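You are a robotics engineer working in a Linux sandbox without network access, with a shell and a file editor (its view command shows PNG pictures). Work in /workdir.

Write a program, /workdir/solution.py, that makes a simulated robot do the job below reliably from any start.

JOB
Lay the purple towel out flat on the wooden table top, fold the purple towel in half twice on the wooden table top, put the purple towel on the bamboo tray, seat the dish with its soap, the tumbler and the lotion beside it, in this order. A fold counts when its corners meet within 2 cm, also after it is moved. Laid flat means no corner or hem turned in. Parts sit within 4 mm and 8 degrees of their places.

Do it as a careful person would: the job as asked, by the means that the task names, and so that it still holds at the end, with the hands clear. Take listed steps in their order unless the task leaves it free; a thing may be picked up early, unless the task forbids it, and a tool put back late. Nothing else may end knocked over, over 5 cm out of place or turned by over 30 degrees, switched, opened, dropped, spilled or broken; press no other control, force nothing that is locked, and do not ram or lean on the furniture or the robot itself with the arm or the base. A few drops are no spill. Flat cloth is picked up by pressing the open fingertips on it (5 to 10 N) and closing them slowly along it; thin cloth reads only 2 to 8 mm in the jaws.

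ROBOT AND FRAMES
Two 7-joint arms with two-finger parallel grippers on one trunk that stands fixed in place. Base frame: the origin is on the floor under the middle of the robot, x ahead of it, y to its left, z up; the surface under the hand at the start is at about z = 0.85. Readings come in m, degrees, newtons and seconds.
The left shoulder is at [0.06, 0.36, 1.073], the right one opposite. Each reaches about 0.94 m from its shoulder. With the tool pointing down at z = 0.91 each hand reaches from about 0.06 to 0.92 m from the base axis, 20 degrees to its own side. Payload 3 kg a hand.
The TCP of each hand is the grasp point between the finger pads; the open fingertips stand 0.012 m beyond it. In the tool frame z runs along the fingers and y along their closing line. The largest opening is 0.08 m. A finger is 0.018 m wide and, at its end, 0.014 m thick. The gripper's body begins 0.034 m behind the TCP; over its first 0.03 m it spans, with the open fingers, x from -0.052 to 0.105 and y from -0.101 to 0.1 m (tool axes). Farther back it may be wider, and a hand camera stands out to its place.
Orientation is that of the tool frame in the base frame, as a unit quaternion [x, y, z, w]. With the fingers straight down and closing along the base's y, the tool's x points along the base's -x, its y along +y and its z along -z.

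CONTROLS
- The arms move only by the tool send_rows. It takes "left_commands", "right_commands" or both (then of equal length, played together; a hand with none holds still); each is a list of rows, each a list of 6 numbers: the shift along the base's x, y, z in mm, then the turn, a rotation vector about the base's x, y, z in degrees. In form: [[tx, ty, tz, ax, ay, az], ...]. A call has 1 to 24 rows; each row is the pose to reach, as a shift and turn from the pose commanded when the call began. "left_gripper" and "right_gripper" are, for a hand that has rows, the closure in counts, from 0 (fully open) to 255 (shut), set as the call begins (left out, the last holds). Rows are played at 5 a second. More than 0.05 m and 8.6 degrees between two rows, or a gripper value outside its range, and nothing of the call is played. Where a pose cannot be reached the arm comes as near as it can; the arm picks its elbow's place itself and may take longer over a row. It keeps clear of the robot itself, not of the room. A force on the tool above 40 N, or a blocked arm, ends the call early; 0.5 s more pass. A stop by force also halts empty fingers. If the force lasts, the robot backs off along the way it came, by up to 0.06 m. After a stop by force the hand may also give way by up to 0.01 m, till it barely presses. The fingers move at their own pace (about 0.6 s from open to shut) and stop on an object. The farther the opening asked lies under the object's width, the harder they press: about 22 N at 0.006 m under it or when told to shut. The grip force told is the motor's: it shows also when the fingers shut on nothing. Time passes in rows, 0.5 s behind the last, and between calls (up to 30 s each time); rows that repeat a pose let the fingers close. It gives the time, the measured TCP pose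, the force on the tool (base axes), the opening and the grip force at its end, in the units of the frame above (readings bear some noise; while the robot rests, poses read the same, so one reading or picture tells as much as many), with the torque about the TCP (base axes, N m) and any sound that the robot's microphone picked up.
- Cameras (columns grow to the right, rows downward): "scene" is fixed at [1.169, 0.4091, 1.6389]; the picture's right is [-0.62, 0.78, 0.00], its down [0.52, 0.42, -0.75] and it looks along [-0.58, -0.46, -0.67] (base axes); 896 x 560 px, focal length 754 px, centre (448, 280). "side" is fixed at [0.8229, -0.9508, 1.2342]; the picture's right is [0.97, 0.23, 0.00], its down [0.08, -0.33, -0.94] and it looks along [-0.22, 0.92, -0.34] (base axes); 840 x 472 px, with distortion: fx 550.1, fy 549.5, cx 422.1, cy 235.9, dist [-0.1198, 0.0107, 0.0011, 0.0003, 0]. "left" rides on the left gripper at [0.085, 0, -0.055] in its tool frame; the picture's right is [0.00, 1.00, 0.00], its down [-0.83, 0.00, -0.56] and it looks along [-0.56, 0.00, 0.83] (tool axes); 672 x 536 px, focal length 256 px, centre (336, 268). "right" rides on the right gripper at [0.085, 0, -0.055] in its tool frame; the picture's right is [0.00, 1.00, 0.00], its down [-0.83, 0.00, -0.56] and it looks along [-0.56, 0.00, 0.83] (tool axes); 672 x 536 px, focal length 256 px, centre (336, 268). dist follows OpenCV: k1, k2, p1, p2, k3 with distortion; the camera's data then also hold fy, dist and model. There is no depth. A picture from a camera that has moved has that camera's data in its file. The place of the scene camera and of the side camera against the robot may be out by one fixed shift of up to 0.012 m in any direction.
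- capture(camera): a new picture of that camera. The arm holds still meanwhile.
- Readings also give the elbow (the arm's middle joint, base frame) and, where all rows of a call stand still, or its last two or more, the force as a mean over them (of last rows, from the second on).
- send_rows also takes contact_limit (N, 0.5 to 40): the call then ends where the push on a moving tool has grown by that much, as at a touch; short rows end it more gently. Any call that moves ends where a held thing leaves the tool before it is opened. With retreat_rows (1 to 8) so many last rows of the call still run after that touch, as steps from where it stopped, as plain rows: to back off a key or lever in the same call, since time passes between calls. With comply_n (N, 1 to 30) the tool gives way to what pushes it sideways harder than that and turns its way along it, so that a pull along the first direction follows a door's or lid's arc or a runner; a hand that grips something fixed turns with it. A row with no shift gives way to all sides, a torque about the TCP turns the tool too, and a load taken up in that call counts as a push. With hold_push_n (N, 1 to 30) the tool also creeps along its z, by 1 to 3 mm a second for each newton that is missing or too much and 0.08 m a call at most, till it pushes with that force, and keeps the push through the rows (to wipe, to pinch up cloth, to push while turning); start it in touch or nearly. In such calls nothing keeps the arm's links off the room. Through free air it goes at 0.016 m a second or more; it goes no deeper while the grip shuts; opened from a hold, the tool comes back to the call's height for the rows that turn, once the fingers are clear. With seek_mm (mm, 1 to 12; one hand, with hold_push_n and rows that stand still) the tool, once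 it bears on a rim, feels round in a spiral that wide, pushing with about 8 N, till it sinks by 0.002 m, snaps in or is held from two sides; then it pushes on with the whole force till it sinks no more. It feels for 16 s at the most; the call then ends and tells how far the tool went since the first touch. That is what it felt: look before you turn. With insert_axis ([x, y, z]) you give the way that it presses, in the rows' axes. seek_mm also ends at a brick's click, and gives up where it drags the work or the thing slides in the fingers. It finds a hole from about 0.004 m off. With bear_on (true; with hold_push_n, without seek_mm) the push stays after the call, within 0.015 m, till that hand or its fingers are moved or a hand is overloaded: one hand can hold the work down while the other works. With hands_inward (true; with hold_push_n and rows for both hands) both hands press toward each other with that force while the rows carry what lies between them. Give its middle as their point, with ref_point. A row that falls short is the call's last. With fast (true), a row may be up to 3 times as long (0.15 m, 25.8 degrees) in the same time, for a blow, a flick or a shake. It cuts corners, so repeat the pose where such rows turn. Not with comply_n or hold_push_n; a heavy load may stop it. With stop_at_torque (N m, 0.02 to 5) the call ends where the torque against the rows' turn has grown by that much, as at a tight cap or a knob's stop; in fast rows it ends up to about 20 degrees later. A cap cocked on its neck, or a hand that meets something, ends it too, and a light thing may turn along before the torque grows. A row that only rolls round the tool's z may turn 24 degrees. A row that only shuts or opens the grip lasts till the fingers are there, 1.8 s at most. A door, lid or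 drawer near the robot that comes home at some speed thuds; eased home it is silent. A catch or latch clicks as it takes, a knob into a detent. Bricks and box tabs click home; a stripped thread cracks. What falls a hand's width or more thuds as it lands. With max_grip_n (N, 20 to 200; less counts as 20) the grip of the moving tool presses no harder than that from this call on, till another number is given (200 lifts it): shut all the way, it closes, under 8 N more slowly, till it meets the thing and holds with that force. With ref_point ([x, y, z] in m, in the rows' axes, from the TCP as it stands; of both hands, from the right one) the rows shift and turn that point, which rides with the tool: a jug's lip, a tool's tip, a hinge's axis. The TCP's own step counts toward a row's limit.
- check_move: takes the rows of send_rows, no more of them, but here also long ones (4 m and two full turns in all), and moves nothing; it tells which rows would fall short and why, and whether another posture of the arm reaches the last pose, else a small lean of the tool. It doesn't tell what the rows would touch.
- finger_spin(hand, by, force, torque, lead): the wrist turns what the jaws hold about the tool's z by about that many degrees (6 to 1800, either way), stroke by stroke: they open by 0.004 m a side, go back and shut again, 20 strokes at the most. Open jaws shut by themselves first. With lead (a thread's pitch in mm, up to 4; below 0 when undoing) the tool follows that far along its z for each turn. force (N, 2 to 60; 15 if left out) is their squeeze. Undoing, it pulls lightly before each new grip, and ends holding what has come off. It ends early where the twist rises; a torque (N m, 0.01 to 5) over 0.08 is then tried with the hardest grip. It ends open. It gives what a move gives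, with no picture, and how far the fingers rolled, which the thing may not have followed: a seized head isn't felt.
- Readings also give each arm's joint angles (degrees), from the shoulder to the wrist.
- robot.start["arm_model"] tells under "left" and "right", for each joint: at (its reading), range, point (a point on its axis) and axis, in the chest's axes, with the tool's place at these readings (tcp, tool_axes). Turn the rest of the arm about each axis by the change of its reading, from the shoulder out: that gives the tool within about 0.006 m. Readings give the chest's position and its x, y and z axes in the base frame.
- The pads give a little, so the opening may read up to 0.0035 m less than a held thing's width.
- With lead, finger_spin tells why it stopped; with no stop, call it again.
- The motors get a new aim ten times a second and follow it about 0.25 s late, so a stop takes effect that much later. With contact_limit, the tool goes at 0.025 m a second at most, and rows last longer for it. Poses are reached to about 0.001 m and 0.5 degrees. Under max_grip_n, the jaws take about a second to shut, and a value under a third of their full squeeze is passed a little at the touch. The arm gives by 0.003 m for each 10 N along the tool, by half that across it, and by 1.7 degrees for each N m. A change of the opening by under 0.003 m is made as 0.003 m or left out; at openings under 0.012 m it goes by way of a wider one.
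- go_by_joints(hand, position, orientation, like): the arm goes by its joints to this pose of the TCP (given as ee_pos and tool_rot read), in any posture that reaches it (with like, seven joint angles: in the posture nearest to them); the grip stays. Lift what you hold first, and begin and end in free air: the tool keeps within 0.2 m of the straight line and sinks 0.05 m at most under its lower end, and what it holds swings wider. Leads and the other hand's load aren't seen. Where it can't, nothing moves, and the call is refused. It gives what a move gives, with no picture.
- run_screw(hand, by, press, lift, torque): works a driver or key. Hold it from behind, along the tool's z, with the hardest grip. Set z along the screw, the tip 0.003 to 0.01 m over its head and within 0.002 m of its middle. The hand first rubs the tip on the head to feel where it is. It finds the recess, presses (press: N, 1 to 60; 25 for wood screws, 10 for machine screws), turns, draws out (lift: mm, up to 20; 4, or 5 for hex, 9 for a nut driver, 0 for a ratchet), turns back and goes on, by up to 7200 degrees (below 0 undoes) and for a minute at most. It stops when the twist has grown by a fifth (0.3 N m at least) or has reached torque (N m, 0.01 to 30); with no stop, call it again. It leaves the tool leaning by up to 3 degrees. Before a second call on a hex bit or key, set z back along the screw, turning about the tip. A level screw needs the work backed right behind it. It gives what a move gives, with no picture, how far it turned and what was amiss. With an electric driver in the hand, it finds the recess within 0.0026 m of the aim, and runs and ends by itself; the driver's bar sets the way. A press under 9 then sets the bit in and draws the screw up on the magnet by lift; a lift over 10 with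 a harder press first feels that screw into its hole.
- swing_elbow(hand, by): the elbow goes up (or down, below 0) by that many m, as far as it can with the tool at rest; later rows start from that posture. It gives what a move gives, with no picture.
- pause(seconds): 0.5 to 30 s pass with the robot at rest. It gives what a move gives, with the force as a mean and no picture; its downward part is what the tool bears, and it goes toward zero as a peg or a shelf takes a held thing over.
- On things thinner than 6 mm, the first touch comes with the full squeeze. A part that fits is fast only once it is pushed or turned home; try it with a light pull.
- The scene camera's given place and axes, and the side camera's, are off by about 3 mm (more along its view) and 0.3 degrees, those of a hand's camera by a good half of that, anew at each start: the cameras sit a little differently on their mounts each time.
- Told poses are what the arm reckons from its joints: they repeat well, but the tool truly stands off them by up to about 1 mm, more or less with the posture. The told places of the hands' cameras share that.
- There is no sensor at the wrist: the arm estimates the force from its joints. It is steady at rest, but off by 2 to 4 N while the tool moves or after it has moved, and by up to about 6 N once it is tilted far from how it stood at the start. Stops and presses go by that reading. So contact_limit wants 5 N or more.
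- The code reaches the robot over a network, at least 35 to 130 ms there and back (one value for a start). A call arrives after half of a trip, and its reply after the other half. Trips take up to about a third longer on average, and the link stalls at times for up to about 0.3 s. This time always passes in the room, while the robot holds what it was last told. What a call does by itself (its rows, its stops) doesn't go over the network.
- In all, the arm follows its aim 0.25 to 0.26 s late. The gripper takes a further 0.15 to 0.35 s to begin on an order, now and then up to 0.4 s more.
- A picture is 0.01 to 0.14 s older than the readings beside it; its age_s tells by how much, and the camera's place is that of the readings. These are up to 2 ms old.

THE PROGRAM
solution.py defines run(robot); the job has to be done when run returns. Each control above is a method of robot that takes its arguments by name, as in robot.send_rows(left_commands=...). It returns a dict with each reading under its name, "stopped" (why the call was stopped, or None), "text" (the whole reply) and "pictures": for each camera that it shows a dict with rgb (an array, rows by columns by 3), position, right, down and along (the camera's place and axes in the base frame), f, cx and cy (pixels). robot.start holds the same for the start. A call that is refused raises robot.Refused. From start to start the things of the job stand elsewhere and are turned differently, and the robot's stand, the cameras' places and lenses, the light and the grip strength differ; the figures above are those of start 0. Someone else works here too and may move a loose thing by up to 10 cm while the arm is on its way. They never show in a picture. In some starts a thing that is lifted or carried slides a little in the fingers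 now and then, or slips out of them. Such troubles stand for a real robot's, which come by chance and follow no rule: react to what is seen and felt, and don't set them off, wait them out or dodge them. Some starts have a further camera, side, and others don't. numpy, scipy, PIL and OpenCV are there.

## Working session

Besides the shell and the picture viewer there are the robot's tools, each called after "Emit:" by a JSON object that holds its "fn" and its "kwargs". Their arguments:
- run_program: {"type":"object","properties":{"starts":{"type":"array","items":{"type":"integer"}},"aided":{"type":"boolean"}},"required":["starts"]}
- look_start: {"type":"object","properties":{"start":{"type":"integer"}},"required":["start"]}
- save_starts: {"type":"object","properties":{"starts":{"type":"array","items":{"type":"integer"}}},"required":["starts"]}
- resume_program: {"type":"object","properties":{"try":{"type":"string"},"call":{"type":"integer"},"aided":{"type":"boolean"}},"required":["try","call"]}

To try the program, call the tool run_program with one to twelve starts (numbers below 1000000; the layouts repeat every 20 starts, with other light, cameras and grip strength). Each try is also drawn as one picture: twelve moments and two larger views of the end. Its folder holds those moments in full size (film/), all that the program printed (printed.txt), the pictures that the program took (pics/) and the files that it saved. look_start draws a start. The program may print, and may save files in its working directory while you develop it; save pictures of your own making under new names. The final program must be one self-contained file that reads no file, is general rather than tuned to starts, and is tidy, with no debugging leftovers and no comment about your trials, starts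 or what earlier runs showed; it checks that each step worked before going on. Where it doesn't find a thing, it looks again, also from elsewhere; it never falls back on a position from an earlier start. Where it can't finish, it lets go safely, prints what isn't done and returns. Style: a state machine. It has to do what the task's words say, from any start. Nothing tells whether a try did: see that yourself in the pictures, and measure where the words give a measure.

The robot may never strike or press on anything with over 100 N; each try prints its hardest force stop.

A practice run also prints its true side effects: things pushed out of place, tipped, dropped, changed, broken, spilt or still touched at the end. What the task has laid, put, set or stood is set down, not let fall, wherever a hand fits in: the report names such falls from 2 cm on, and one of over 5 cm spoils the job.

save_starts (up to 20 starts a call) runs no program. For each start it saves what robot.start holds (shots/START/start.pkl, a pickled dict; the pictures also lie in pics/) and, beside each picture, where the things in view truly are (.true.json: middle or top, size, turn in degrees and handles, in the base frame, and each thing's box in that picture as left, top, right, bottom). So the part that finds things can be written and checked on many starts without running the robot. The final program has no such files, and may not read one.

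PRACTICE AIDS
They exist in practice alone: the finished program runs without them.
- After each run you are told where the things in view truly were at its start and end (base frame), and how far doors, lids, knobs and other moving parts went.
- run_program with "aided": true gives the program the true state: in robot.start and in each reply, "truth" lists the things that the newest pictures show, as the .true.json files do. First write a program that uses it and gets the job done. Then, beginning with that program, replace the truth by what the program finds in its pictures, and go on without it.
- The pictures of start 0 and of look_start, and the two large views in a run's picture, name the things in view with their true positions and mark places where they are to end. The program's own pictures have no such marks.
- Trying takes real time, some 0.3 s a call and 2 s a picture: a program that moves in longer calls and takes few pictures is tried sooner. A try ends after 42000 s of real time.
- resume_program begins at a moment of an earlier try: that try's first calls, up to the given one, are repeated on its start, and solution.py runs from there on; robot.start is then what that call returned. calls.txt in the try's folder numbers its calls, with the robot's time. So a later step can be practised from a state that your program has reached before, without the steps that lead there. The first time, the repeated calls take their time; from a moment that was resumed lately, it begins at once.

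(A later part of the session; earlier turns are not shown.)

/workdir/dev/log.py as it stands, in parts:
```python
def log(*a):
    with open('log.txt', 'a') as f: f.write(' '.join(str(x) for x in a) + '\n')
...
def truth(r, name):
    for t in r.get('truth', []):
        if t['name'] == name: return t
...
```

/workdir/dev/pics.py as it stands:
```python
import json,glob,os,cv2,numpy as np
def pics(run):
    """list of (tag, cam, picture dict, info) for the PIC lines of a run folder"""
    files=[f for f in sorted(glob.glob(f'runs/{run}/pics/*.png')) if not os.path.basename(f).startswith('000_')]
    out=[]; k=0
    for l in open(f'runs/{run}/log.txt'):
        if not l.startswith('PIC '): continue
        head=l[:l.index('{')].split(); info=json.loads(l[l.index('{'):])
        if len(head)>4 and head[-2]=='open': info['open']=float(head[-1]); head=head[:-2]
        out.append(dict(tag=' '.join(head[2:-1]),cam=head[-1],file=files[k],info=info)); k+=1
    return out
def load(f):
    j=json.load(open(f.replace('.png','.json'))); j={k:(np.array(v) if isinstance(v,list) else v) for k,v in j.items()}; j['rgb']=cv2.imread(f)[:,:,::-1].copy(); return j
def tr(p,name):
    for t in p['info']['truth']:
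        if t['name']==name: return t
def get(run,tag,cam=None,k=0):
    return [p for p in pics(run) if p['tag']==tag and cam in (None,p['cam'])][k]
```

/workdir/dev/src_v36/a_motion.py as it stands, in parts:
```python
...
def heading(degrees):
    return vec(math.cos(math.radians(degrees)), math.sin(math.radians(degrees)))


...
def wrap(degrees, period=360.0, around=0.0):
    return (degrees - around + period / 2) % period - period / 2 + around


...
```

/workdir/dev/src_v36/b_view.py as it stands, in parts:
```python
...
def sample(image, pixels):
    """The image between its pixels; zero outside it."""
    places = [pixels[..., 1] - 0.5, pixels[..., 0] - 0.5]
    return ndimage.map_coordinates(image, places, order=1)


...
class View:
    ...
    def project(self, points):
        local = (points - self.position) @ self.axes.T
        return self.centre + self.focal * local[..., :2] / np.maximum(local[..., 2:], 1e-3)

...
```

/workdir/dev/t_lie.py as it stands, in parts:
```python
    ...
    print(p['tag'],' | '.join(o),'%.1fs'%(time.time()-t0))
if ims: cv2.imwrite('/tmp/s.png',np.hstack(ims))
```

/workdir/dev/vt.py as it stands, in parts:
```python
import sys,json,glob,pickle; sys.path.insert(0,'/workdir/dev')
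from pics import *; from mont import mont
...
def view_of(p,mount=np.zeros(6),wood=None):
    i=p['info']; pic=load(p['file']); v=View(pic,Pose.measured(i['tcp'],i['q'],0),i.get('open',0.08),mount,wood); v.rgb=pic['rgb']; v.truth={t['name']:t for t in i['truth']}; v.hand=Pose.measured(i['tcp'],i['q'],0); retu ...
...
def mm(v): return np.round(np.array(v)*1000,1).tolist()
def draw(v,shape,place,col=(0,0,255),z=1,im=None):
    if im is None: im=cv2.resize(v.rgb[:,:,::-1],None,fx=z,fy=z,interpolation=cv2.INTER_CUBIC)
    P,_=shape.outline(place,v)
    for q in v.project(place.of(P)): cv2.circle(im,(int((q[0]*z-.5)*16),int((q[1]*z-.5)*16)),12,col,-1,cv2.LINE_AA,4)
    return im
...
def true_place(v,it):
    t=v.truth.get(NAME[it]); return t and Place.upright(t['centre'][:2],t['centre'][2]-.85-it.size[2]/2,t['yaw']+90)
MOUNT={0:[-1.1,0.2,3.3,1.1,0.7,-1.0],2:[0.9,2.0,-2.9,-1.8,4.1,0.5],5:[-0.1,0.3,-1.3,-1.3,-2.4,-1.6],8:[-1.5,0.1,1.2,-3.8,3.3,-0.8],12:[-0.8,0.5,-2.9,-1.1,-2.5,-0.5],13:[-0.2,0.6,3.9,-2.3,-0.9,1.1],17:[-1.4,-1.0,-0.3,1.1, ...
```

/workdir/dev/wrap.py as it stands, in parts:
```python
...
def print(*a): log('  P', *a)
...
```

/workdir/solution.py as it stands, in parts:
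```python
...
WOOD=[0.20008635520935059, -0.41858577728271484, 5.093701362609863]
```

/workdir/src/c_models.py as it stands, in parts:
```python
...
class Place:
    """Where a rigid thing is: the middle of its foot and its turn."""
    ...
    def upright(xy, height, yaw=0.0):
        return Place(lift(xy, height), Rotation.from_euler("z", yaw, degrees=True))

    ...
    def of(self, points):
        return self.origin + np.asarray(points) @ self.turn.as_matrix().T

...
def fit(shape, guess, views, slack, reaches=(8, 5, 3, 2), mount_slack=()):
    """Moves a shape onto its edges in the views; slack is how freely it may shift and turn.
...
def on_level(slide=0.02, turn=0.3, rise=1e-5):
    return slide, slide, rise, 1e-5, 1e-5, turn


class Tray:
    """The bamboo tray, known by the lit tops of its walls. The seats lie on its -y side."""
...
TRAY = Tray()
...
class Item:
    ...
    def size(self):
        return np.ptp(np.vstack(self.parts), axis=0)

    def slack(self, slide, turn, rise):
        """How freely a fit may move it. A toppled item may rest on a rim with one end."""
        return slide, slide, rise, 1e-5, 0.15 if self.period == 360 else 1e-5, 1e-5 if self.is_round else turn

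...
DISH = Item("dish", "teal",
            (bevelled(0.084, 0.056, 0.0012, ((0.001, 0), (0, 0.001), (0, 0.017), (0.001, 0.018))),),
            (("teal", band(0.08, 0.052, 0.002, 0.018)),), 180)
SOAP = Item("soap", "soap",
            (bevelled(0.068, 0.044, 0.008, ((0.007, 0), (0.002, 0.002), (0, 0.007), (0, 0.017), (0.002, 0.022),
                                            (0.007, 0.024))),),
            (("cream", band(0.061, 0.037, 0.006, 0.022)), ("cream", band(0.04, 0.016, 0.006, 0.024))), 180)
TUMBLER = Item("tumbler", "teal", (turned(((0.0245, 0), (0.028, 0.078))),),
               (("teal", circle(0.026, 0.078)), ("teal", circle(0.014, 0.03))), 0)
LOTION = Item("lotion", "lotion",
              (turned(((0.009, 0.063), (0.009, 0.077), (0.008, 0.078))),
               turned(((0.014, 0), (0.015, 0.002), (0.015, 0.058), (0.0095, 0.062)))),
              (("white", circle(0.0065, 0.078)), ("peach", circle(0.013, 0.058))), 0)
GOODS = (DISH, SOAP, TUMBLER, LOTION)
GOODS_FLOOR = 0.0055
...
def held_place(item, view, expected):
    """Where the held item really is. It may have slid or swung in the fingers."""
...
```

Emit:
{"fn": "resume_program", "kwargs": {"try": "036_start142", "call": 105, "aided": true}}

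```text
start 142: the program ran to its end; ended at 415 s after 189 calls; force stops 0; side effects: none; picture: runs/039_start142/film.png
truly, at the start (base frame, m): purple towel middle [0.507, 0.228, 0.862], its own corners [[0.495, 0.086, 0.853], [0.501, 0.082, 0.871], [0.569, 0.357, 0.877], [0.498, 0.378, 0.853]], 31% lying open; wooden table top top [0.785, -0.3, 0.85], turned -90.0 degrees; bamboo tray top [0.665, -0.316, 0.856], turned -90.0 degrees; ribbed soap dish middle [0.46, -0.247, 0.864], turned 1.0 degrees; guest soap middle [0.462, -0.351, 0.867], turned -54.0 degrees; teal tumbler middle [0.447, -0.441, 0.894], turned 179.0 degrees; guest lotion bottle middle [0.465, -0.499, 0.894], turned -89.0 degrees; worn brush head middle [0.898, 0.0, 1.043], turned -90.0 degrees; guest goods tray middle [0.462, -0.359, 0.854], turned -89.0 degrees; toothbrush button middle [0.885, 0.0, 0.95], slid to -0.0 (shut 0.0, open 0.003); foundation brush middle [0.81, 0.157, 0.857], turned 87.0 degrees; electric toothbrush middle [0.9, 0.0, 0.925], turned -90.0 degrees; new brush head middle [0.862, -0.05, 0.892], turned 90.0 degrees; bamboo guest tray middle [0.665, -0.37, 0.863], turned -90.0 degrees; powder brush middle [0.85, 0.157, 0.86], turned 94.0 degrees; pink tablet middle [0.73, 0.314, 0.857], turned 90.0 degrees
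truly, at the end (base frame, m): purple towel middle [0.667, -0.316, 0.868], its own corners [[0.581, -0.392, 0.87], [0.582, -0.379, 0.878], [0.572, -0.378, 0.862], [0.578, -0.383, 0.864]], 28% lying open; wooden table top top [0.785, -0.3, 0.85], turned -90.0 degrees; bamboo tray top [0.665, -0.316, 0.856], turned -90.0 degrees; ribbed soap dish middle [0.596, -0.477, 0.868], turned 90.0 degrees; guest soap middle [0.598, -0.478, 0.88], turned -90.0 degrees; teal tumbler middle [0.684, -0.478, 0.895], turned 179.0 degrees; guest lotion bottle middle [0.552, -0.162, 0.865], turned -124.0 degrees; orange tablet middle [0.709, 0.335, 0.857], turned 90.0 degrees; pink tablet middle [0.73, 0.314, 0.857], turned 90.0 degrees; tablet dish middle [0.73, 0.335, 0.857], turned 90.0 degrees; guest goods tray middle [0.462, -0.359, 0.854], turned -89.0 degrees; yellow tablet middle [0.751, 0.335, 0.857], turned 90.0 degrees; foundation brush middle [0.81, 0.157, 0.857], turned 87.0 degrees; bamboo guest tray middle [0.665, -0.37, 0.863], turned -90.0 degrees; powder brush middle [0.85, 0.157, 0.86], turned 94.0 degrees; water jug middle [0.717, 0.5, 0.915], turned -180.0 degrees
truly, parts that move: toothbrush button slides from 0 (shut) to 3 (open) mm: -0 at the start, -0 to -0 on the way, -0 at the end; nail lamp start button slides from 0 (shut) to 3 (open) mm: -0 at the start, -0 to -0 on the way, -0 at the end; tweezers leg turns from 6 (shut) to 0 (open) degrees: -0 at the start, -0 to -0 on the way, -0 at the end
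```

```bash
cd /workdir; grep -v '^PIC' runs/039_start142/log.txt | sed 's/ J \[.*//' | cut -c1-200
```

```text
  P the dish does not sit right
S check_seat ok t175-177 dish [-70.0, -108.0, 18.0] y90 | soap [-203.0, 19.0, 17.0] y-54 | tumbler [-218.0, -71.0, 44.0] y179 | lotion [-200.0, -129.0, 44.0] y-89
   grasp dish h 0.02 p 0 0>0 gap 0.008
S take_item ok t177-183 dish [-70.0, -108.0, 18.0] y90 | soap [-203.0, 19.0, 17.0] y-54 | tumbler [-218.0, -71.0, 44.0] y179 | lotion [-200.0, -129.0, 44.0] y-89
   held dish met 0.69 off [4.9, 0.5, -2.4] tilt 1.3
   !! t188 stopped in row 4 (right hand): the force on the tool changed by as much as was asked; the  []
   lower [1.2, -0.2, -2.7] True
S put_item ok t183-191 dish [-68.0, -108.0, 32.0] y90 | soap [-203.0, 19.0, 17.0] y-54 | tumbler [-218.0, -71.0, 44.0] y179 | lotion [-200.0, -129.0, 44.0] y-89
  P the dish does not sit right
S check_seat ok t191-192 dish [-73.0, -107.0, 18.0] y90 | soap [-203.0, 19.0, 17.0] y-54 | tumbler [-218.0, -71.0, 44.0] y179 | lotion [-200.0, -129.0, 44.0] y-89
   grasp dish h 0.02 p 0 1>-0 gap 0.008
S take_item ok t192-198 dish [-73.0, -107.0, 18.0] y90 | soap [-203.0, 19.0, 17.0] y-54 | tumbler [-218.0, -71.0, 44.0] y179 | lotion [-200.0, -129.0, 44.0] y-89
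   held dish met 0.65 off [0.4, -0.1, -0.8] tilt 0.4
   !! t202 stopped in row 4 (right hand): the force on the tool changed by as much as was asked; the  []
   lower [0.6, -0.5, -0.4] True
S put_item ok t198-205 dish [-72.0, -108.0, 32.0] y89 | soap [-203.0, 19.0, 17.0] y-54 | tumbler [-218.0, -71.0, 44.0] y179 | lotion [-200.0, -129.0, 44.0] y-89
S check_seat ok t205-206 dish [-72.0, -107.0, 18.0] y89 | soap [-203.0, 19.0, 17.0] y-54 | tumbler [-218.0, -71.0, 44.0] y179 | lotion [-200.0, -129.0, 44.0] y-89
S find_item ok t206-208 dish [-72.0, -107.0, 18.0] y89 | soap [-203.0, 19.0, 17.0] y-54 | tumbler [-218.0, -71.0, 44.0] y179 | lotion [-200.0, -129.0, 44.0] y-89
   grasp soap h 0.025 p 0 36>0 gap 0.015
S take_item ok t208-214 dish [-72.0, -107.0, 18.0] y89 | soap [-203.0, 19.0, 17.0] y-54 | tumbler [-218.0, -71.0, 44.0] y179 | lotion [-200.0, -129.0, 44.0] y-89
   held soap met 0.67 off [0.2, 0.6, -0.5] tilt 1.9
   !! t221 stopped in row 3 (right hand): the force on the tool changed by as much as was asked; the  []
   lower [-0.2, 0.2, 8.1] False
   held soap met 0.83 off [-0.5, 0.4, -2.3] tilt 0.5
   !! t224 stopped in row 3 (right hand): the force on the tool changed by as much as was asked; the  []
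   lower [0.5, -0.4, 9.6] False
   held soap met 0.89 off [0.1, 0.1, 0.5] tilt 1.0
   !! t227 stopped in row 4 (right hand): the force on the tool changed by as much as was asked; the  []
   lower [0.3, -0.5, 5.9] False
   held soap met 0.81 off [-0.2, 0.2, -0.1] tilt 1.3
   !! t231 stopped in row 4 (right hand): the force on the tool changed by as much as was asked; the  []
   lower [1.0, -0.1, 6.3] False
   !! t233 stopped in row 5 (right hand): the force on the tool changed by as much as was asked; the  []
   lower [-0.0, -0.4, 5.9] False
S put_item ok t214-236 dish [-70.0, -108.0, 18.0] y89 | soap [-68.0, -108.0, 43.0] y-90 | tumbler [-218.0, -71.0, 44.0] y179 | lotion [-200.0, -129.0, 44.0] y-89
  P the soap does not sit right
S check_seat ok t236-238 dish [-70.0, -108.0, 18.0] y89 | soap [-66.0, -109.0, 30.0] y-91 | tumbler [-218.0, -71.0, 44.0] y179 | lotion [-200.0, -129.0, 44.0] y-89
   grasp soap h 0.025 p 0 -1>-0 gap 0.015
S take_item ok t238-245 dish [-70.0, -108.0, 18.0] y89 | soap [-66.0, -109.0, 30.0] y-91 | tumbler [-218.0, -71.0, 44.0] y179 | lotion [-200.0, -129.0, 44.0] y-89
   held soap met 0.67 off [-0.3, 0.3, 1.0] tilt 2.1
   !! t249 stopped in row 4 (right hand): the force on the tool changed by as much as was asked; the  []
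   lower [0.3, -0.8, 4.6] False
   held soap met 0.68 off [-0.3, 0.4, 1.3] tilt 2.2
   !! t252 stopped in row 4 (right hand): the force on the tool changed by as much as was asked; the  []
   lower [0.5, 0.9, 5.8] False
   held soap met 0.70 off [-0.1, 0.3, 0.0] tilt 0.9
   !! t256 stopped in row 4 (right hand): the force on the tool changed by as much as was asked; the  []
   lower [-0.1, 0.6, 5.9] False
   held soap met 0.70 off [-0.4, 0.2, 0.0] tilt 1.3
   !! t260 stopped in row 4 (right hand): the force on the tool changed by as much as was asked; the  []
   lower [0.7, -0.6, 5.5] False
   !! t262 stopped in row 5 (right hand): the force on the tool changed by as much as was asked; the  []
   lower [0.9, 0.1, 5.2] False
S put_item ok t245-265 dish [-69.0, -108.0, 18.0] y89 | soap [-67.0, -108.0, 41.0] y-90 | tumbler [-218.0, -71.0, 44.0] y179 | lotion [-200.0, -129.0, 44.0] y-89
  P the soap does not sit right
S check_seat ok t265-266 dish [-69.0, -108.0, 18.0] y89 | soap [-67.0, -107.0, 30.0] y-90 | tumbler [-218.0, -71.0, 44.0] y179 | lotion [-200.0, -129.0, 44.0] y-89
   grasp soap h 0.025 p 0 -0>-0 gap 0.015
S take_item ok t266-272 dish [-69.0, -108.0, 18.0] y89 | soap [-67.0, -107.0, 30.0] y-90 | tumbler [-218.0, -71.0, 44.0] y179 | lotion [-200.0, -129.0, 44.0] y-89
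   held soap met 0.71 off [-0.6, 0.3, 1.2] tilt 0.1
   !! t276 stopped in row 4 (right hand): the force on the tool changed by as much as was asked; the  []
   lower [0.3, 1.2, 4.5] False
   held soap met 0.71 off [-0.3, 0.5, 1.1] tilt 0.2
   !! t280 stopped in row 4 (right hand): the force on the tool changed by as much as was asked; the  []
   lower [0.6, -0.2, 5.7] False
   held soap met 0.68 off [0.3, 0.5, 0.7] tilt 0.4
   !! t283 stopped in row 4 (right hand): the force on the tool changed by as much as was asked; the  []
   lower [0.5, -0.6, 6.3] False
   held soap met 0.62 off [0.0, 0.4, 0.5] tilt 0.8
   !! t287 stopped in row 4 (right hand): the force on the tool changed by as much as was asked; the  []
   lower [0.6, -0.5, 7.0] False
   !! t289 stopped in row 5 (right hand): the force on the tool changed by as much as was asked; the  []
   lower [0.1, -0.3, 7.0] False
S put_item ok t272-292 dish [-69.0, -107.0, 18.0] y90 | soap [-68.0, -107.0, 40.0] y-90 | tumbler [-218.0, -71.0, 44.0] y179 | lotion [-200.0, -129.0, 44.0] y-89
S check_seat ok t292-293 dish [-69.0, -107.0, 18.0] y90 | soap [-67.0, -108.0, 30.0] y-90 | tumbler [-218.0, -71.0, 44.0] y179 | lotion [-200.0, -129.0, 44.0] y-89
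S find_item ok t293-296 dish [-69.0, -107.0, 18.0] y90 | soap [-67.0, -108.0, 30.0] y-90 | tumbler [-218.0, -71.0, 44.0] y179 | lotion [-200.0, -129.0, 44.0] y-89
   grasp tumbler h 0.064 p 0 -30>-30 gap 0.015
S take_item ok t296-304 dish [-69.0, -107.0, 18.0] y90 | soap [-67.0, -108.0, 30.0] y-90 | tumbler [-218.0, -71.0, 44.0] y179 | lotion [-200.0, -129.0, 44.0] y-89
   held tumbler met 0.69 off [0.7, -0.4, -1.4] tilt 0.5
   !! t310 stopped in row 4 (right hand): the force on the tool changed by as much as was asked; the  []
   lower [-0.5, -0.3, 0.8] True
S put_item ok t304-312 dish [-69.0, -107.0, 18.0] y90 | soap [-67.0, -108.0, 30.0] y-90 | tumbler [19.0, -108.0, 60.0] y179 | lotion [-200.0, -129.0, 44.0] y-89
S check_seat ok t312-314 dish [-69.0, -107.0, 18.0] y90 | soap [-67.0, -108.0, 30.0] y-90 | tumbler [19.0, -108.0, 45.0] y179 | lotion [-200.0, -129.0, 44.0] y-89
S find_item ok t314-316 dish [-69.0, -107.0, 18.0] y90 | soap [-67.0, -108.0, 30.0] y-90 | tumbler [19.0, -108.0, 45.0] y179 | lotion [-200.0, -129.0, 44.0] y-89
   grasp lotion h 0.057 p 0 150>150 gap 0.015
S take_item ok t316-326 dish [-69.0, -107.0, 18.0] y90 | soap [-67.0, -108.0, 30.0] y-90 | tumbler [19.0, -108.0, 45.0] y179 | lotion [-200.0, -129.0, 44.0] y-89
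   !! t328 stopped in row 4 (right hand): the held thing left the tool; the commanded pose is now the []
S put_item FAIL t326-328 dish [-69.0, -107.0, 18.0] y90 | soap [-67.0, -108.0, 30.0] y-90 | tumbler [19.0, -108.0, 45.0] y179 | lotion [-200.0, -129.0, 44.0] y-89
  P put_item: stopped in row 4 (right hand): the held thing left the tool; the commanded pose is now the measured one
S find_item ok t331-335 dish [-69.0, -107.0, 18.0] y90 | soap [-67.0, -108.0, 30.0] y-90 | tumbler [19.0, -108.0, 45.0] y179 | lotion [-201.0, -130.0, 44.0] y-84
   grasp lotion h 0.057 p 0 150>150 gap 0.015
S take_item ok t335-346 dish [-69.0, -107.0, 18.0] y90 | soap [-67.0, -108.0, 30.0] y-90 | tumbler [19.0, -108.0, 45.0] y179 | lotion [-201.0, -130.0, 44.0] y-84
   !! t347 stopped in row 4 (right hand): the held thing left the tool; the commanded pose is now the []
S put_item FAIL t346-347 dish [-69.0, -107.0, 18.0] y90 | soap [-67.0, -108.0, 30.0] y-90 | tumbler [19.0, -108.0, 45.0] y179 | lotion [-201.0, -130.0, 44.0] y-84
  P put_item: stopped in row 4 (right hand): the held thing left the tool; the commanded pose is now the measured one
S find_item ok t350-358 dish [-69.0, -107.0, 18.0] y90 | soap [-67.0, -108.0, 30.0] y-90 | tumbler [19.0, -108.0, 45.0] y179 | lotion [-236.0, -183.0, 18.0] y-15
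   grasp toppled lotion h 0.018 p 0 73>130 gap 0.015
   !! t370 stopped in row 7 (right hand): the held thing left the tool; the commanded pose is now the []
S stand_up FAIL t358-370 dish [-69.0, -107.0, 18.0] y90 | soap [-67.0, -108.0, 30.0] y-90 | tumbler [19.0, -108.0, 45.0] y179 | lotion [-236.0, -183.0, 18.0] y-15
  P stand_up: stopped in row 7 (right hand): the held thing left the tool; the commanded pose is now the measured one
S find_item ok t373-380 dish [-69.0, -107.0, 18.0] y90 | soap [-67.0, -108.0, 30.0] y-90 | tumbler [19.0, -108.0, 45.0] y179 | lotion [-218.0, -109.0, 20.0] y3
   grasp toppled lotion h 0.018 p 0 -87>-50 gap 0.015
   !! t395 stopped in row 5 (right hand): the force on the tool changed by as much as was asked; the  []
   lower [1.1, -0.3, 1.2] True
S stand_up ok t380-398 dish [-69.0, -107.0, 18.0] y90 | soap [-67.0, -108.0, 30.0] y-90 | tumbler [19.0, -108.0, 45.0] y179 | lotion [-218.0, -109.0, 20.0] y3
S find_item ok t398-404 dish [-69.0, -107.0, 18.0] y90 | soap [-67.0, -108.0, 30.0] y-90 | tumbler [19.0, -108.0, 45.0] y179 | lotion [-167.0, 256.0, 15.0] y40
S stand_up FAIL t404-410 dish [-69.0, -107.0, 18.0] y90 | soap [-67.0, -108.0, 30.0] y-90 | tumbler [19.0, -108.0, 45.0] y179 | lotion [-113.0, 208.0, 15.0] y-124
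  P stand_up: the toppled lotion is no longer there
  P Not done: seat the lotion
```

```bash
cd /workdir && cat > /tmp/v.py <<'E'
import sys; sys.path.insert(0,'/workdir/dev')
from vt import *
exec(open('/tmp/par.txt').read().replace(';','\n'))
P=pics('039_start142'); ims=[]
for k,p in enumerate(P[:7]):
    v=view_of(p,np.array(MOUNT),np.array(WOOD)); t=true_place(v,DISH); print(k,p['tag'],mm(v.hand.point),mm(t.origin),round(t.yaw,1))
    im=draw(v,DISH,t,z=3); c=v.project(t.of([[0,0,.01]]))[0]*3; x,y=int(c[0]),int(c[1])
    im=cv2.copyMakeBorder(im,300,300,300,300,0)[y+300-200:y+300+200,x+300-200:x+300+200]; cv2.putText(im,'%d %s'%(k,p['tag']),(4,16),0,.5,(0,255,255),1); ims.append(im)
ims=[ims[i] for i in (0,1,2,3,5,6)]
cv2.imwrite('/tmp/s.png',np.vstack([np.hstack(ims[:3]),np.hstack(ims[3:])]))
E
python /tmp/v.py
```

```text
0 check_seat [636.6, -478.2, 984.2] [595.0, -478.0, 859.0] 180.0
1 take_item [596.7, -478.4, 921.3] [595.0, -478.0, 859.0] 180.0
2 put_item [598.1, -477.2, 889.9] [597.0, -478.0, 873.0] 180.0
3 check_seat [638.5, -475.8, 984.0] [592.0, -477.0, 859.0] 180.0
4 take_item [596.3, -477.4, 921.4] [592.0, -477.0, 859.0] 180.0
5 put_item [597.4, -477.2, 889.8] [593.0, -478.0, 873.0] 179.0
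6 check_seat [638.1, -476.7, 984.3] [593.0, -477.0, 859.0] 179.0
```

View /tmp/s.png

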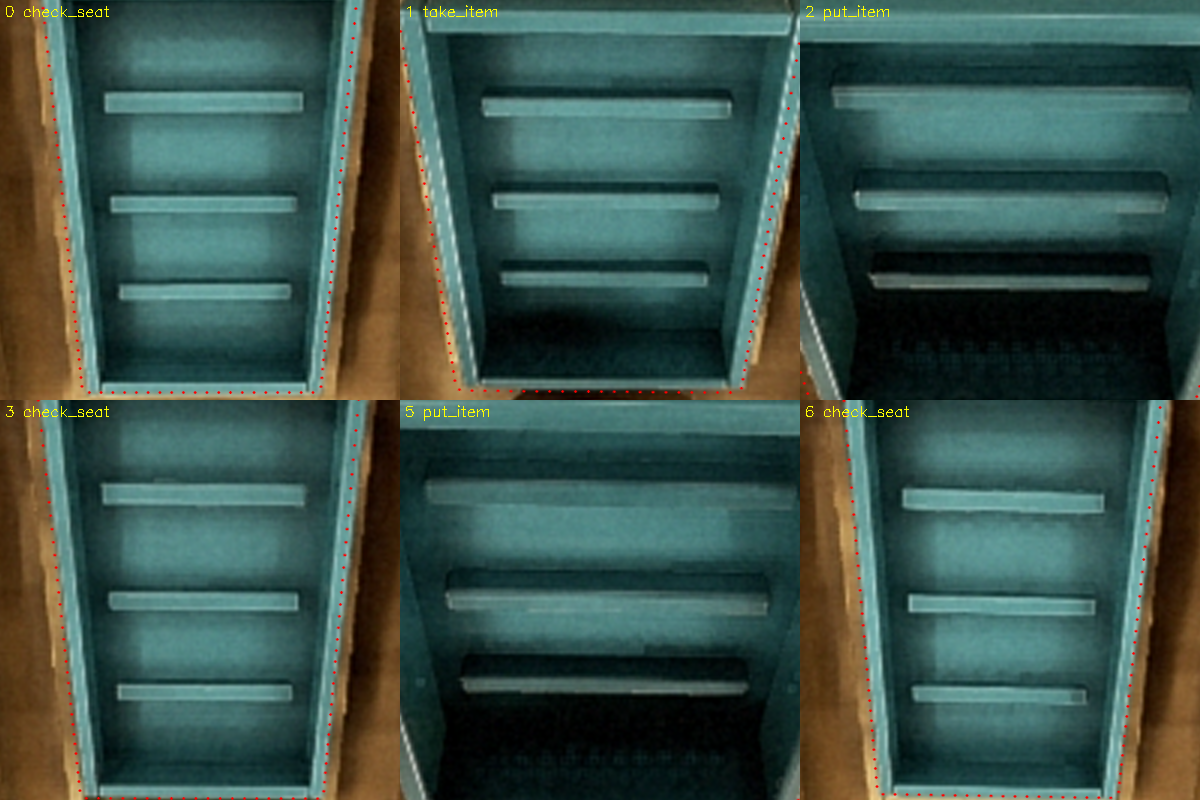

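```bash
cd /workdir && cat > /tmp/v.py <<'E'
import sys; sys.path.insert(0,'/workdir/dev')
from vt import *
exec(open('/tmp/par.txt').read().replace(';','\n'))
P=pics('039_start142'); ims=[]
for k in (1,2,5,6):
    p=P[k]
    v=view_of(p,np.array(MOUNT),np.array(WOOD)); t=true_place(v,DISH)
    tray,met,_=fit(TRAY,Place.upright((.665,-.37),0,0),[v],on_level(.003,.01),(4,3,2))
    f,m,_=fit(DISH,t,[v],DISH.slack(.004,.1,.0005),(4,3,2))
    print(k,p['tag'],'tray',mm(tray.xy),round(met,2),'dish',mm(f.origin-t.origin),round(m,2))
    im=draw(v,DISH,t,z=1.5); im=draw(v,TRAY,tray,(0,255,255),1.5,im)
    im=im[60:600,200:810]; cv2.putText(im,'%d %s'%(k,p['tag']),(4,16),0,.5,(0,255,255),1); ims.append(im)
cv2.imwrite('/tmp/s.png',np.vstack([np.hstack(ims[:2]),np.hstack(ims[2:])]))
E
python /tmp/v.py
```

```text
1 take_item tray [665.8, -369.2] 0.56 dish [-0.3, 0.7, -0.3] 0.74
2 put_item tray [665.8, -369.7] 0.23 dish [-1.3, 0.8, -0.4] 0.27
5 put_item tray [665.6, -369.9] 0.28 dish [0.2, 0.8, -1.0] 0.45
6 check_seat tray [666.2, -369.3] 0.76 dish [1.3, 0.2, -0.4] 0.82
```

View /tmp/s.png

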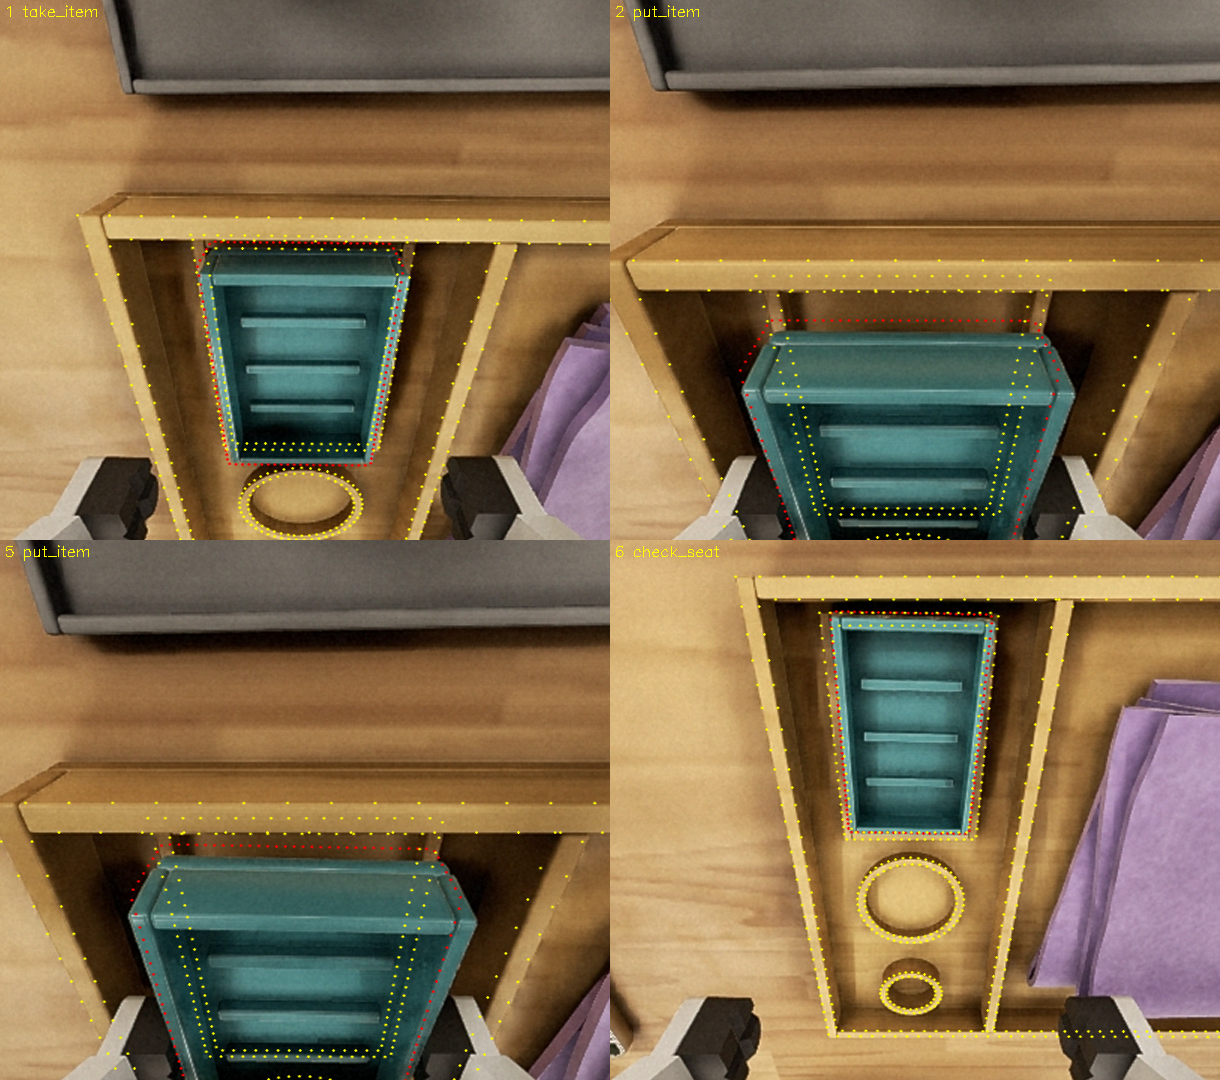

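```bash
cd /workdir && cat > dev/t_seat.py <<'E'
import sys; sys.path.insert(0,'dev')
from vt import *
from multiprocessing import Pool
SPOT={DISH:Tray.DISH_SEAT,SOAP:Tray.DISH_SEAT,TUMBLER:Tray.TUMBLER_SEAT,LOTION:Tray.LOTION_SEAT}
def one(d):
    r=os.path.basename(d); P=pics(r); out=[]
    wood=view_of([p for p in P if p['cam']=='right'][0]).wood; it=None
    for k,p in enumerate(P):
        if p['tag'] not in('put_item','check_seat'): continue
        m=np.array(p['info']['mount']); v=view_of(p,m,wood)
        if p['tag']=='put_item':
            its=[(np.linalg.norm(true_place(v,it).of([0,0,it.size[2]])-v.hand.point),i) for i,it in enumerate(GOODS) if true_place(v,it)]
            it=GOODS[min(its)[1]]; t=true_place(v,it)
            if it.is_round: t=Place.upright(t.xy,t.height,v.hand.yaw)
            s,met=held_place(it,v,t); a=heading(v.hand.yaw); dd=s.origin-t.origin
            out.append(('held',it.name,r,[dd[:2]@a*1000,dd[2]*1000,met,(t.xy-v.hand.xy)@a*1000,(v.hand.height-t.height)*1000,v.hand.yaw,p['info']['open']*1000]))
        else:
            T=v.truth['bamboo guest tray']; tt=Place.upright(T['centre'][:2],0,T['yaw']+90); t=true_place(v,it)
            tray=fit(TRAY,tt,[v],on_level(),(5,3,2))[0]
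            seat=Place.upright(tray.of([*SPOT[it],0])[:2],Tray.FLOOR+.009*(it is SOAP),tray.yaw)
            f,met,_=fit(it,seat,[v],it.slack(.004,.1,.0005),(4,3,2))
            out.append(('seat',it.name,r,[*(f.xy-seat.xy)*1000,(f.height-seat.height)*1000,met,*(t.xy-tt.of([*SPOT[it],0])[:2])*1000,(t.height-seat.height)*1000]))
    return out
if __name__=='__main__':
    R=sum(Pool(8).map(one,sorted(glob.glob('runs/033*')+glob.glob('runs/036*'))),[])
    np.set_printoptions(suppress=True,linewidth=200)
    for kind,hd in (('held','errAlong errZ met trueAlong trueAboveFoot yaw open'),('seat','seen dx dy dz met | true dx dy dz')):
      print(kind,hd)
      for it in GOODS:
        X=[x for x in R if x[:2]==(kind,it.name)]; A=np.array([x[3] for x in X]); print(' ',it.name,len(A),'mean',A.mean(0).round(1),'sd',A.std(0).round(1),'\n      min',A.min(0).round(1),'max',A.max(0).round(1))
        for x in X:
            if kind=='seat' and (x[3][6]>1.5 or np.hypot(*x[3][:2])>1.8) or kind=='held' and (abs(x[3][0])>2 or abs(x[3][4]-np.median(A[:,4]))>3): print('      *',x[2],np.round(x[3],1))
E
python dev/t_seat.py; grep -l "left the tool" runs/*/log.txt; grep -h -B3 "left the tool" runs/02[0-9]*/log.txt runs/03[0-6]*/log.txt | grep -v PIC | cut -c1-110
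```

```text
held errAlong errZ met trueAlong trueAboveFoot yaw open
  dish 23 mean [ 0.4  0.6  0.8 -0.2 21.5  0.1 55.4] sd [1.3 0.5 0.1 1.  2.5 0.3 0.2] 
      min [-1.4 -0.2  0.6 -2.9 16.6 -0.7 55.1] max [ 4.2  1.7  1.   1.8 28.4  0.6 55.8]
      * 033_start121 [-0.1  1.1  0.9 -0.1 28.4  0.  55.1]
      * 033_start130 [ 2.8  0.1  0.6 -0.9 26.2  0.3 55.1]
      * 036_start141 [ 2.7 -0.1  0.6 -1.  20.2  0.3 55.4]
      * 036_start142 [ 4.2  0.2  0.6 -2.9 16.6  0.5 55.8]
      * 036_start157 [ 0.   0.6  0.9 -0.7 26.2  0.2 55.3]
  soap 24 mean [-0.2  0.5  0.9  0.3 26.9 -3.8 44.4] sd [ 0.5  0.8  0.1  0.6  1.9 18.   4.8] 
      min [ -1.1  -1.    0.6  -1.3  24.8 -90.2  43.1] max [ 0.8  2.1  1.   1.6 33.   0.7 67.3]
      * 036_start140 [-0.3  0.9  1.   0.9 33.  -0.1 43.2]
      * 036_start150 [-0.3  0.3  1.   0.8 30.9 -0.4 43.7]
  tumbler 21 mean [ 1.3 -1.   0.7  0.  64.8 55.7 55.2] sd [ 0.7  0.6  0.1  0.6  0.8 10.5  0.1] 
      min [ 0.3 -2.6  0.4 -0.8 62.9 29.7 54.9] max [ 4.  -0.1  0.8  1.4 66.9 60.3 55.5]
      * 036_start141 [ 4.  -1.3  0.5  0.3 65.6 60.3 55.4]
  lotion 21 mean [ -0.3   0.7   0.8   0.2  63.2 144.2  25.9] sd [ 1.9  0.6  0.1  0.7  9.8 25.5  5.2] 
      min [-8.2 -0.4  0.5 -0.9 56.2 30.1 15.9] max [  1.    1.8   1.    1.2  87.7 150.3  29.1]
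      * 033_start120 [ -0.2   0.4   0.9  -0.1  77.  149.8  16.6]
      * 033_start125 [ -8.2   0.5   0.5   0.7  56.8 149.9  28.9]
      * 033_start132 [ -0.    1.2   0.7   1.   79.8 149.7  16.8]
      * 033_start132 [ -0.9   0.7   0.9   0.7  79.7 149.9  16.5]
      * 036_start140 [ -0.6   1.4   1.   -0.1  87.7 150.   15.9]
      * 036_start157 [  0.6   1.3   1.   -0.5  77.8 149.9  16.8]
seat seen dx dy dz met | true dx dy dz
  dish 22 mean [-0.3  0.   0.1  0.9 -0.3  0.1  0.3] sd [0.8 0.6 0.2 0.1 0.8 0.6 0.9] 
      min [-1.1 -1.  -0.4  0.8 -2.  -1.   0. ] max [2.1 1.2 0.5 1.  2.  1.  3. ]
      * 033_start120 [1.6 1.2 0.2 1.  2.  1.  0. ]
      * 033_start130 [ 2.1 -1.   0.5  0.9  1.  -1.   3. ]
      * 036_start142 [-1.1  0.1  0.2  0.8 -2.   0.   3. ]
  soap 21 mean [-0.3  0.3  0.9  1.   0.   0.3  0.1] sd [1.3 1.  0.3 0.  1.3 1.  0.6] 
      min [-1.7 -1.6  0.   0.9 -1.  -2.   0. ] max [4.2 2.2 1.4 1.  4.  2.  3. ]
      * 033_start120 [0.8 2.2 1.  1.  2.  2.  0. ]
      * 033_start122 [1.1 1.5 0.8 1.  1.  1.  0. ]
      * 033_start123 [-1.7  0.8  1.   1.  -1.   1.   0. ]
      * 033_start130 [4.2 1.4 0.7 0.9 4.  1.  3. ]
      * 033_start138 [-1.7  1.7  0.9  1.  -1.   2.   0. ]
      * 036_start150 [-0.9 -1.6  0.   1.  -1.  -2.   0. ]
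  tumbler 22 mean [-0.   0.2  0.6  0.9  0.   0.2  0. ] sd [0.5 0.6 0.3 0.  0.4 0.7 0. ] 
      min [-0.9 -1.1 -0.2  0.9 -1.  -1.   0. ] max [0.8 1.4 1.  1.  1.  2.  0. ]
  lotion 20 mean [-0.5  0.2  0.1  0.9 -0.3  0.3  0. ] sd [0.4 0.5 0.1 0.  0.6 0.5 0. ] 
      min [-1.2 -0.5 -0.2  0.8 -1.   0.   0. ] max [0.6 1.  0.3 1.  1.  1.  0. ]
runs/006_start151/log.txt
runs/007_start51/log.txt
runs/007_start91/log.txt
runs/012_start0/log.txt
runs/012_start14/log.txt
runs/012_start16/log.txt
runs/012_start18/log.txt
runs/012_start3/log.txt
runs/012_start7/log.txt
runs/014_start2/log.txt
runs/021_start0/log.txt
runs/021_start12/log.txt
runs/021_start14/log.txt
runs/021_start16/log.txt
runs/021_start17/log.txt
runs/021_start9/log.txt
runs/026_start107/log.txt
runs/035_start137/log.txt
runs/039_start142/log.txt
ERRT [10, 24, 7] [11, 23, 5] angle -1.6
   !! t81 stopped in row 2 (left hand): the held thing left the tool; the commanded pose is now the  []
--
ERRT [8, 5, 6] [8, 10, 7] angle -2.2
   !! t88 stopped in row 1 (right hand): the held thing left the tool; the commanded pose is now the []
--
ERRT [10, 22, 7] [11, 23, 5] angle -1.3
   !! t74 stopped in row 1 (left hand): the held thing left the tool; the commanded pose is now the  []
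--
ERRT [21, -4, 7] [22, 21, 0] angle -3.0
   !! t86 stopped in row 1 (left hand): the held thing left the tool; the commanded pose is now the  []
--
ERRT [18, 11, 8] [17, 25, 3] angle -2.7
   !! t88 stopped in row 1 (right hand): the held thing left the tool; the commanded pose is now the []
--
ERRT [13, 19, 8] [14, 21, 4] angle -2.7
   !! t84 stopped in row 1 (left hand): the held thing left the tool; the commanded pose is now the  []
--
   grasp lotion h 0.057 p 0 150>150
   !! t242 stopped in row 4 (right hand): the held thing left the tool; the commanded pose is now the []
S seat_lotion FAIL t228-242 dish [-67.0, -107.0, 15.0] y90 | soap [-66.0, -107.0, 27.0] y-90 | tumbler [20.0, 
  P seat_lotion: stopped in row 4 (right hand): the held thing left the tool; the commanded pose is now the me
--
   pinch 0.034 [0.0]
   pinch 0.036000000000000004 [4.0]
   pinch_top_layer [4.0, 3.3]
   !! t229 stopped in row 1 (right hand): the held thing left the tool; the commanded pose is now the []
S spread_towel FAIL t193-229 c0 [88, -55, 9] rel [[-52, -20, -6], [-81, 271, -6], [131, 256, -6]] d01 56 d32 2
  P spread_towel: stopped in row 1 (right hand): the held thing left the tool; the commanded pose is now the m
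```

```bash
cd /workdir
cat > /tmp/v.py <<'E'
import sys; sys.path.insert(0,'/workdir/dev')
from vt import *
np.set_printoptions(suppress=True,linewidth=200,precision=1)
A={}
for r in ('036_start143','036_start144','036_start146','036_start153','036_start155','036_start158','033_start122','033_start125'):
    P=pics(r); p=[p for p in P if p['tag']=='check_seat'][0]; v=view_of(p,np.array(p['info']['mount']),view_of(P[0]).wood)
    f=fit(DISH,true_place(v,DISH),[v],DISH.slack(.004,.1,.0003),(4,3,2))[0]
    s=np.arange(-.05,.05,.00025)
    def prof(pts): g=sample(v.colour[...,1],v.project(f.of(pts))); return np.gradient(np.log(g+4))
    for name,z,ax,offs in (('rim x',.018,0,np.arange(-.015,.015,.002)),('rib x',.009,0,np.arange(-.012,.012,.002)),('rim y',.018,1,np.arange(-.03,.03,.002)),('rib y',.009,1,(0,.0003,-.0003))):
        d=np.mean([prof(np.c_[s,0*s+o,0*s+z] if ax==0 else np.c_[0*s+o,s,0*s+z]) for o in offs],0)
        if ax==0 and abs(wrap(f.yaw))>90: d=-d[::-1]
        A.setdefault(name,[]).append(d)
from scipy.signal import find_peaks
for n,d in A.items():
    d=np.mean(d,0); i=find_peaks(abs(d),height=.012)[0]; print(n,[(round(s[k]*1000,1),round(d[k]*100)) for k in i])
E
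python /tmp/v.py
```

```text
rim x [(np.float64(-49.5), -42), (np.float64(-47.0), 18), (np.float64(-44.5), -7), (np.float64(-42.2), 33), (np.float64(-38.2), -19), (np.float64(-35.0), 3), (np.float64(-32.2), 3), (np.float64(-25.5), -3), (np.float64(-23.0), 9), (np.float64(-19.2), -7), (np.float64(-17.2), 2), (np.float64(-7.0), -3), (np.float64(-5.7), -3), (np.float64(-3.7), 10), (np.float64(-0.5), -6), (np.float64(2.8), 1), (np.float64(11.3), -2), (np.float64(13.3), -3), (np.float64(15.3), 10), (np.float64(18.8), -4), (np.float64(24.8), -1), (np.float64(25.8), -1), (np.float64(26.5), -1), (np.float64(27.5), -1), (np.float64(30.0), -2), (np.float64(30.8), -2), (np.float64(34.8), 1), (np.float64(35.3), 1), (np.float64(38.8), 10), (np.float64(42.3), -4), (np.float64(48.8), -3)]
rib x [(np.float64(-49.8), -41), (np.float64(-47.2), 18), (np.float64(-44.2), -7), (np.float64(-42.2), 35), (np.float64(-38.0), -19), (np.float64(-34.7), 3), (np.float64(-31.5), 3), (np.float64(-24.5), -3), (np.float64(-21.7), 10), (np.float64(-18.0), -7), (np.float64(-16.0), 2), (np.float64(-5.0), -3), (np.float64(-3.7), -3), (np.float64(-1.7), 10), (np.float64(2.0), -5), (np.float64(5.5), 1), (np.float64(14.3), -2), (np.float64(16.8), -3), (np.float64(18.5), 10), (np.float64(22.0), -4), (np.float64(28.5), -1), (np.float64(29.5), -1), (np.float64(30.5), -1), (np.float64(31.3), -1), (np.float64(34.0), -2), (np.float64(34.8), -2), (np.float64(36.0), -2), (np.float64(36.8), -2), (np.float64(39.8), 1), (np.float64(43.3), 10), (np.float64(46.8), -5)]
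rim y [(np.float64(-43.2), 2), (np.float64(-36.0), -2), (np.float64(-31.0), 8), (np.float64(-27.7), 8), (np.float64(-24.5), -13), (np.float64(-23.0), -8), (np.float64(-21.0), 1), (np.float64(-19.0), 5), (np.float64(-15.2), 2), (np.float64(14.8), -2), (np.float64(18.8), -4), (np.float64(22.8), 6), (np.float64(24.5), 13), (np.float64(27.8), -11), (np.float64(31.8), -13), (np.float64(36.3), 4), (np.float64(43.0), -1)]
rib y [(np.float64(-46.2), 2), (np.float64(-45.8), 2), (np.float64(-37.7), -3), (np.float64(-33.2), 8), (np.float64(-32.5), 8), (np.float64(-29.5), 8), (np.float64(-25.7), -13), (np.float64(-24.0), -7), (np.float64(-20.0), 14), (np.float64(-17.2), 1), (np.float64(17.0), -1), (np.float64(20.0), -14), (np.float64(24.0), 6), (np.float64(25.8), 12), (np.float64(29.5), -10), (np.float64(33.5), -12), (np.float64(35.5), 3), (np.float64(38.3), 5), (np.float64(45.3), -1), (np.float64(46.5), -2), (np.float64(48.3), -2)]
```

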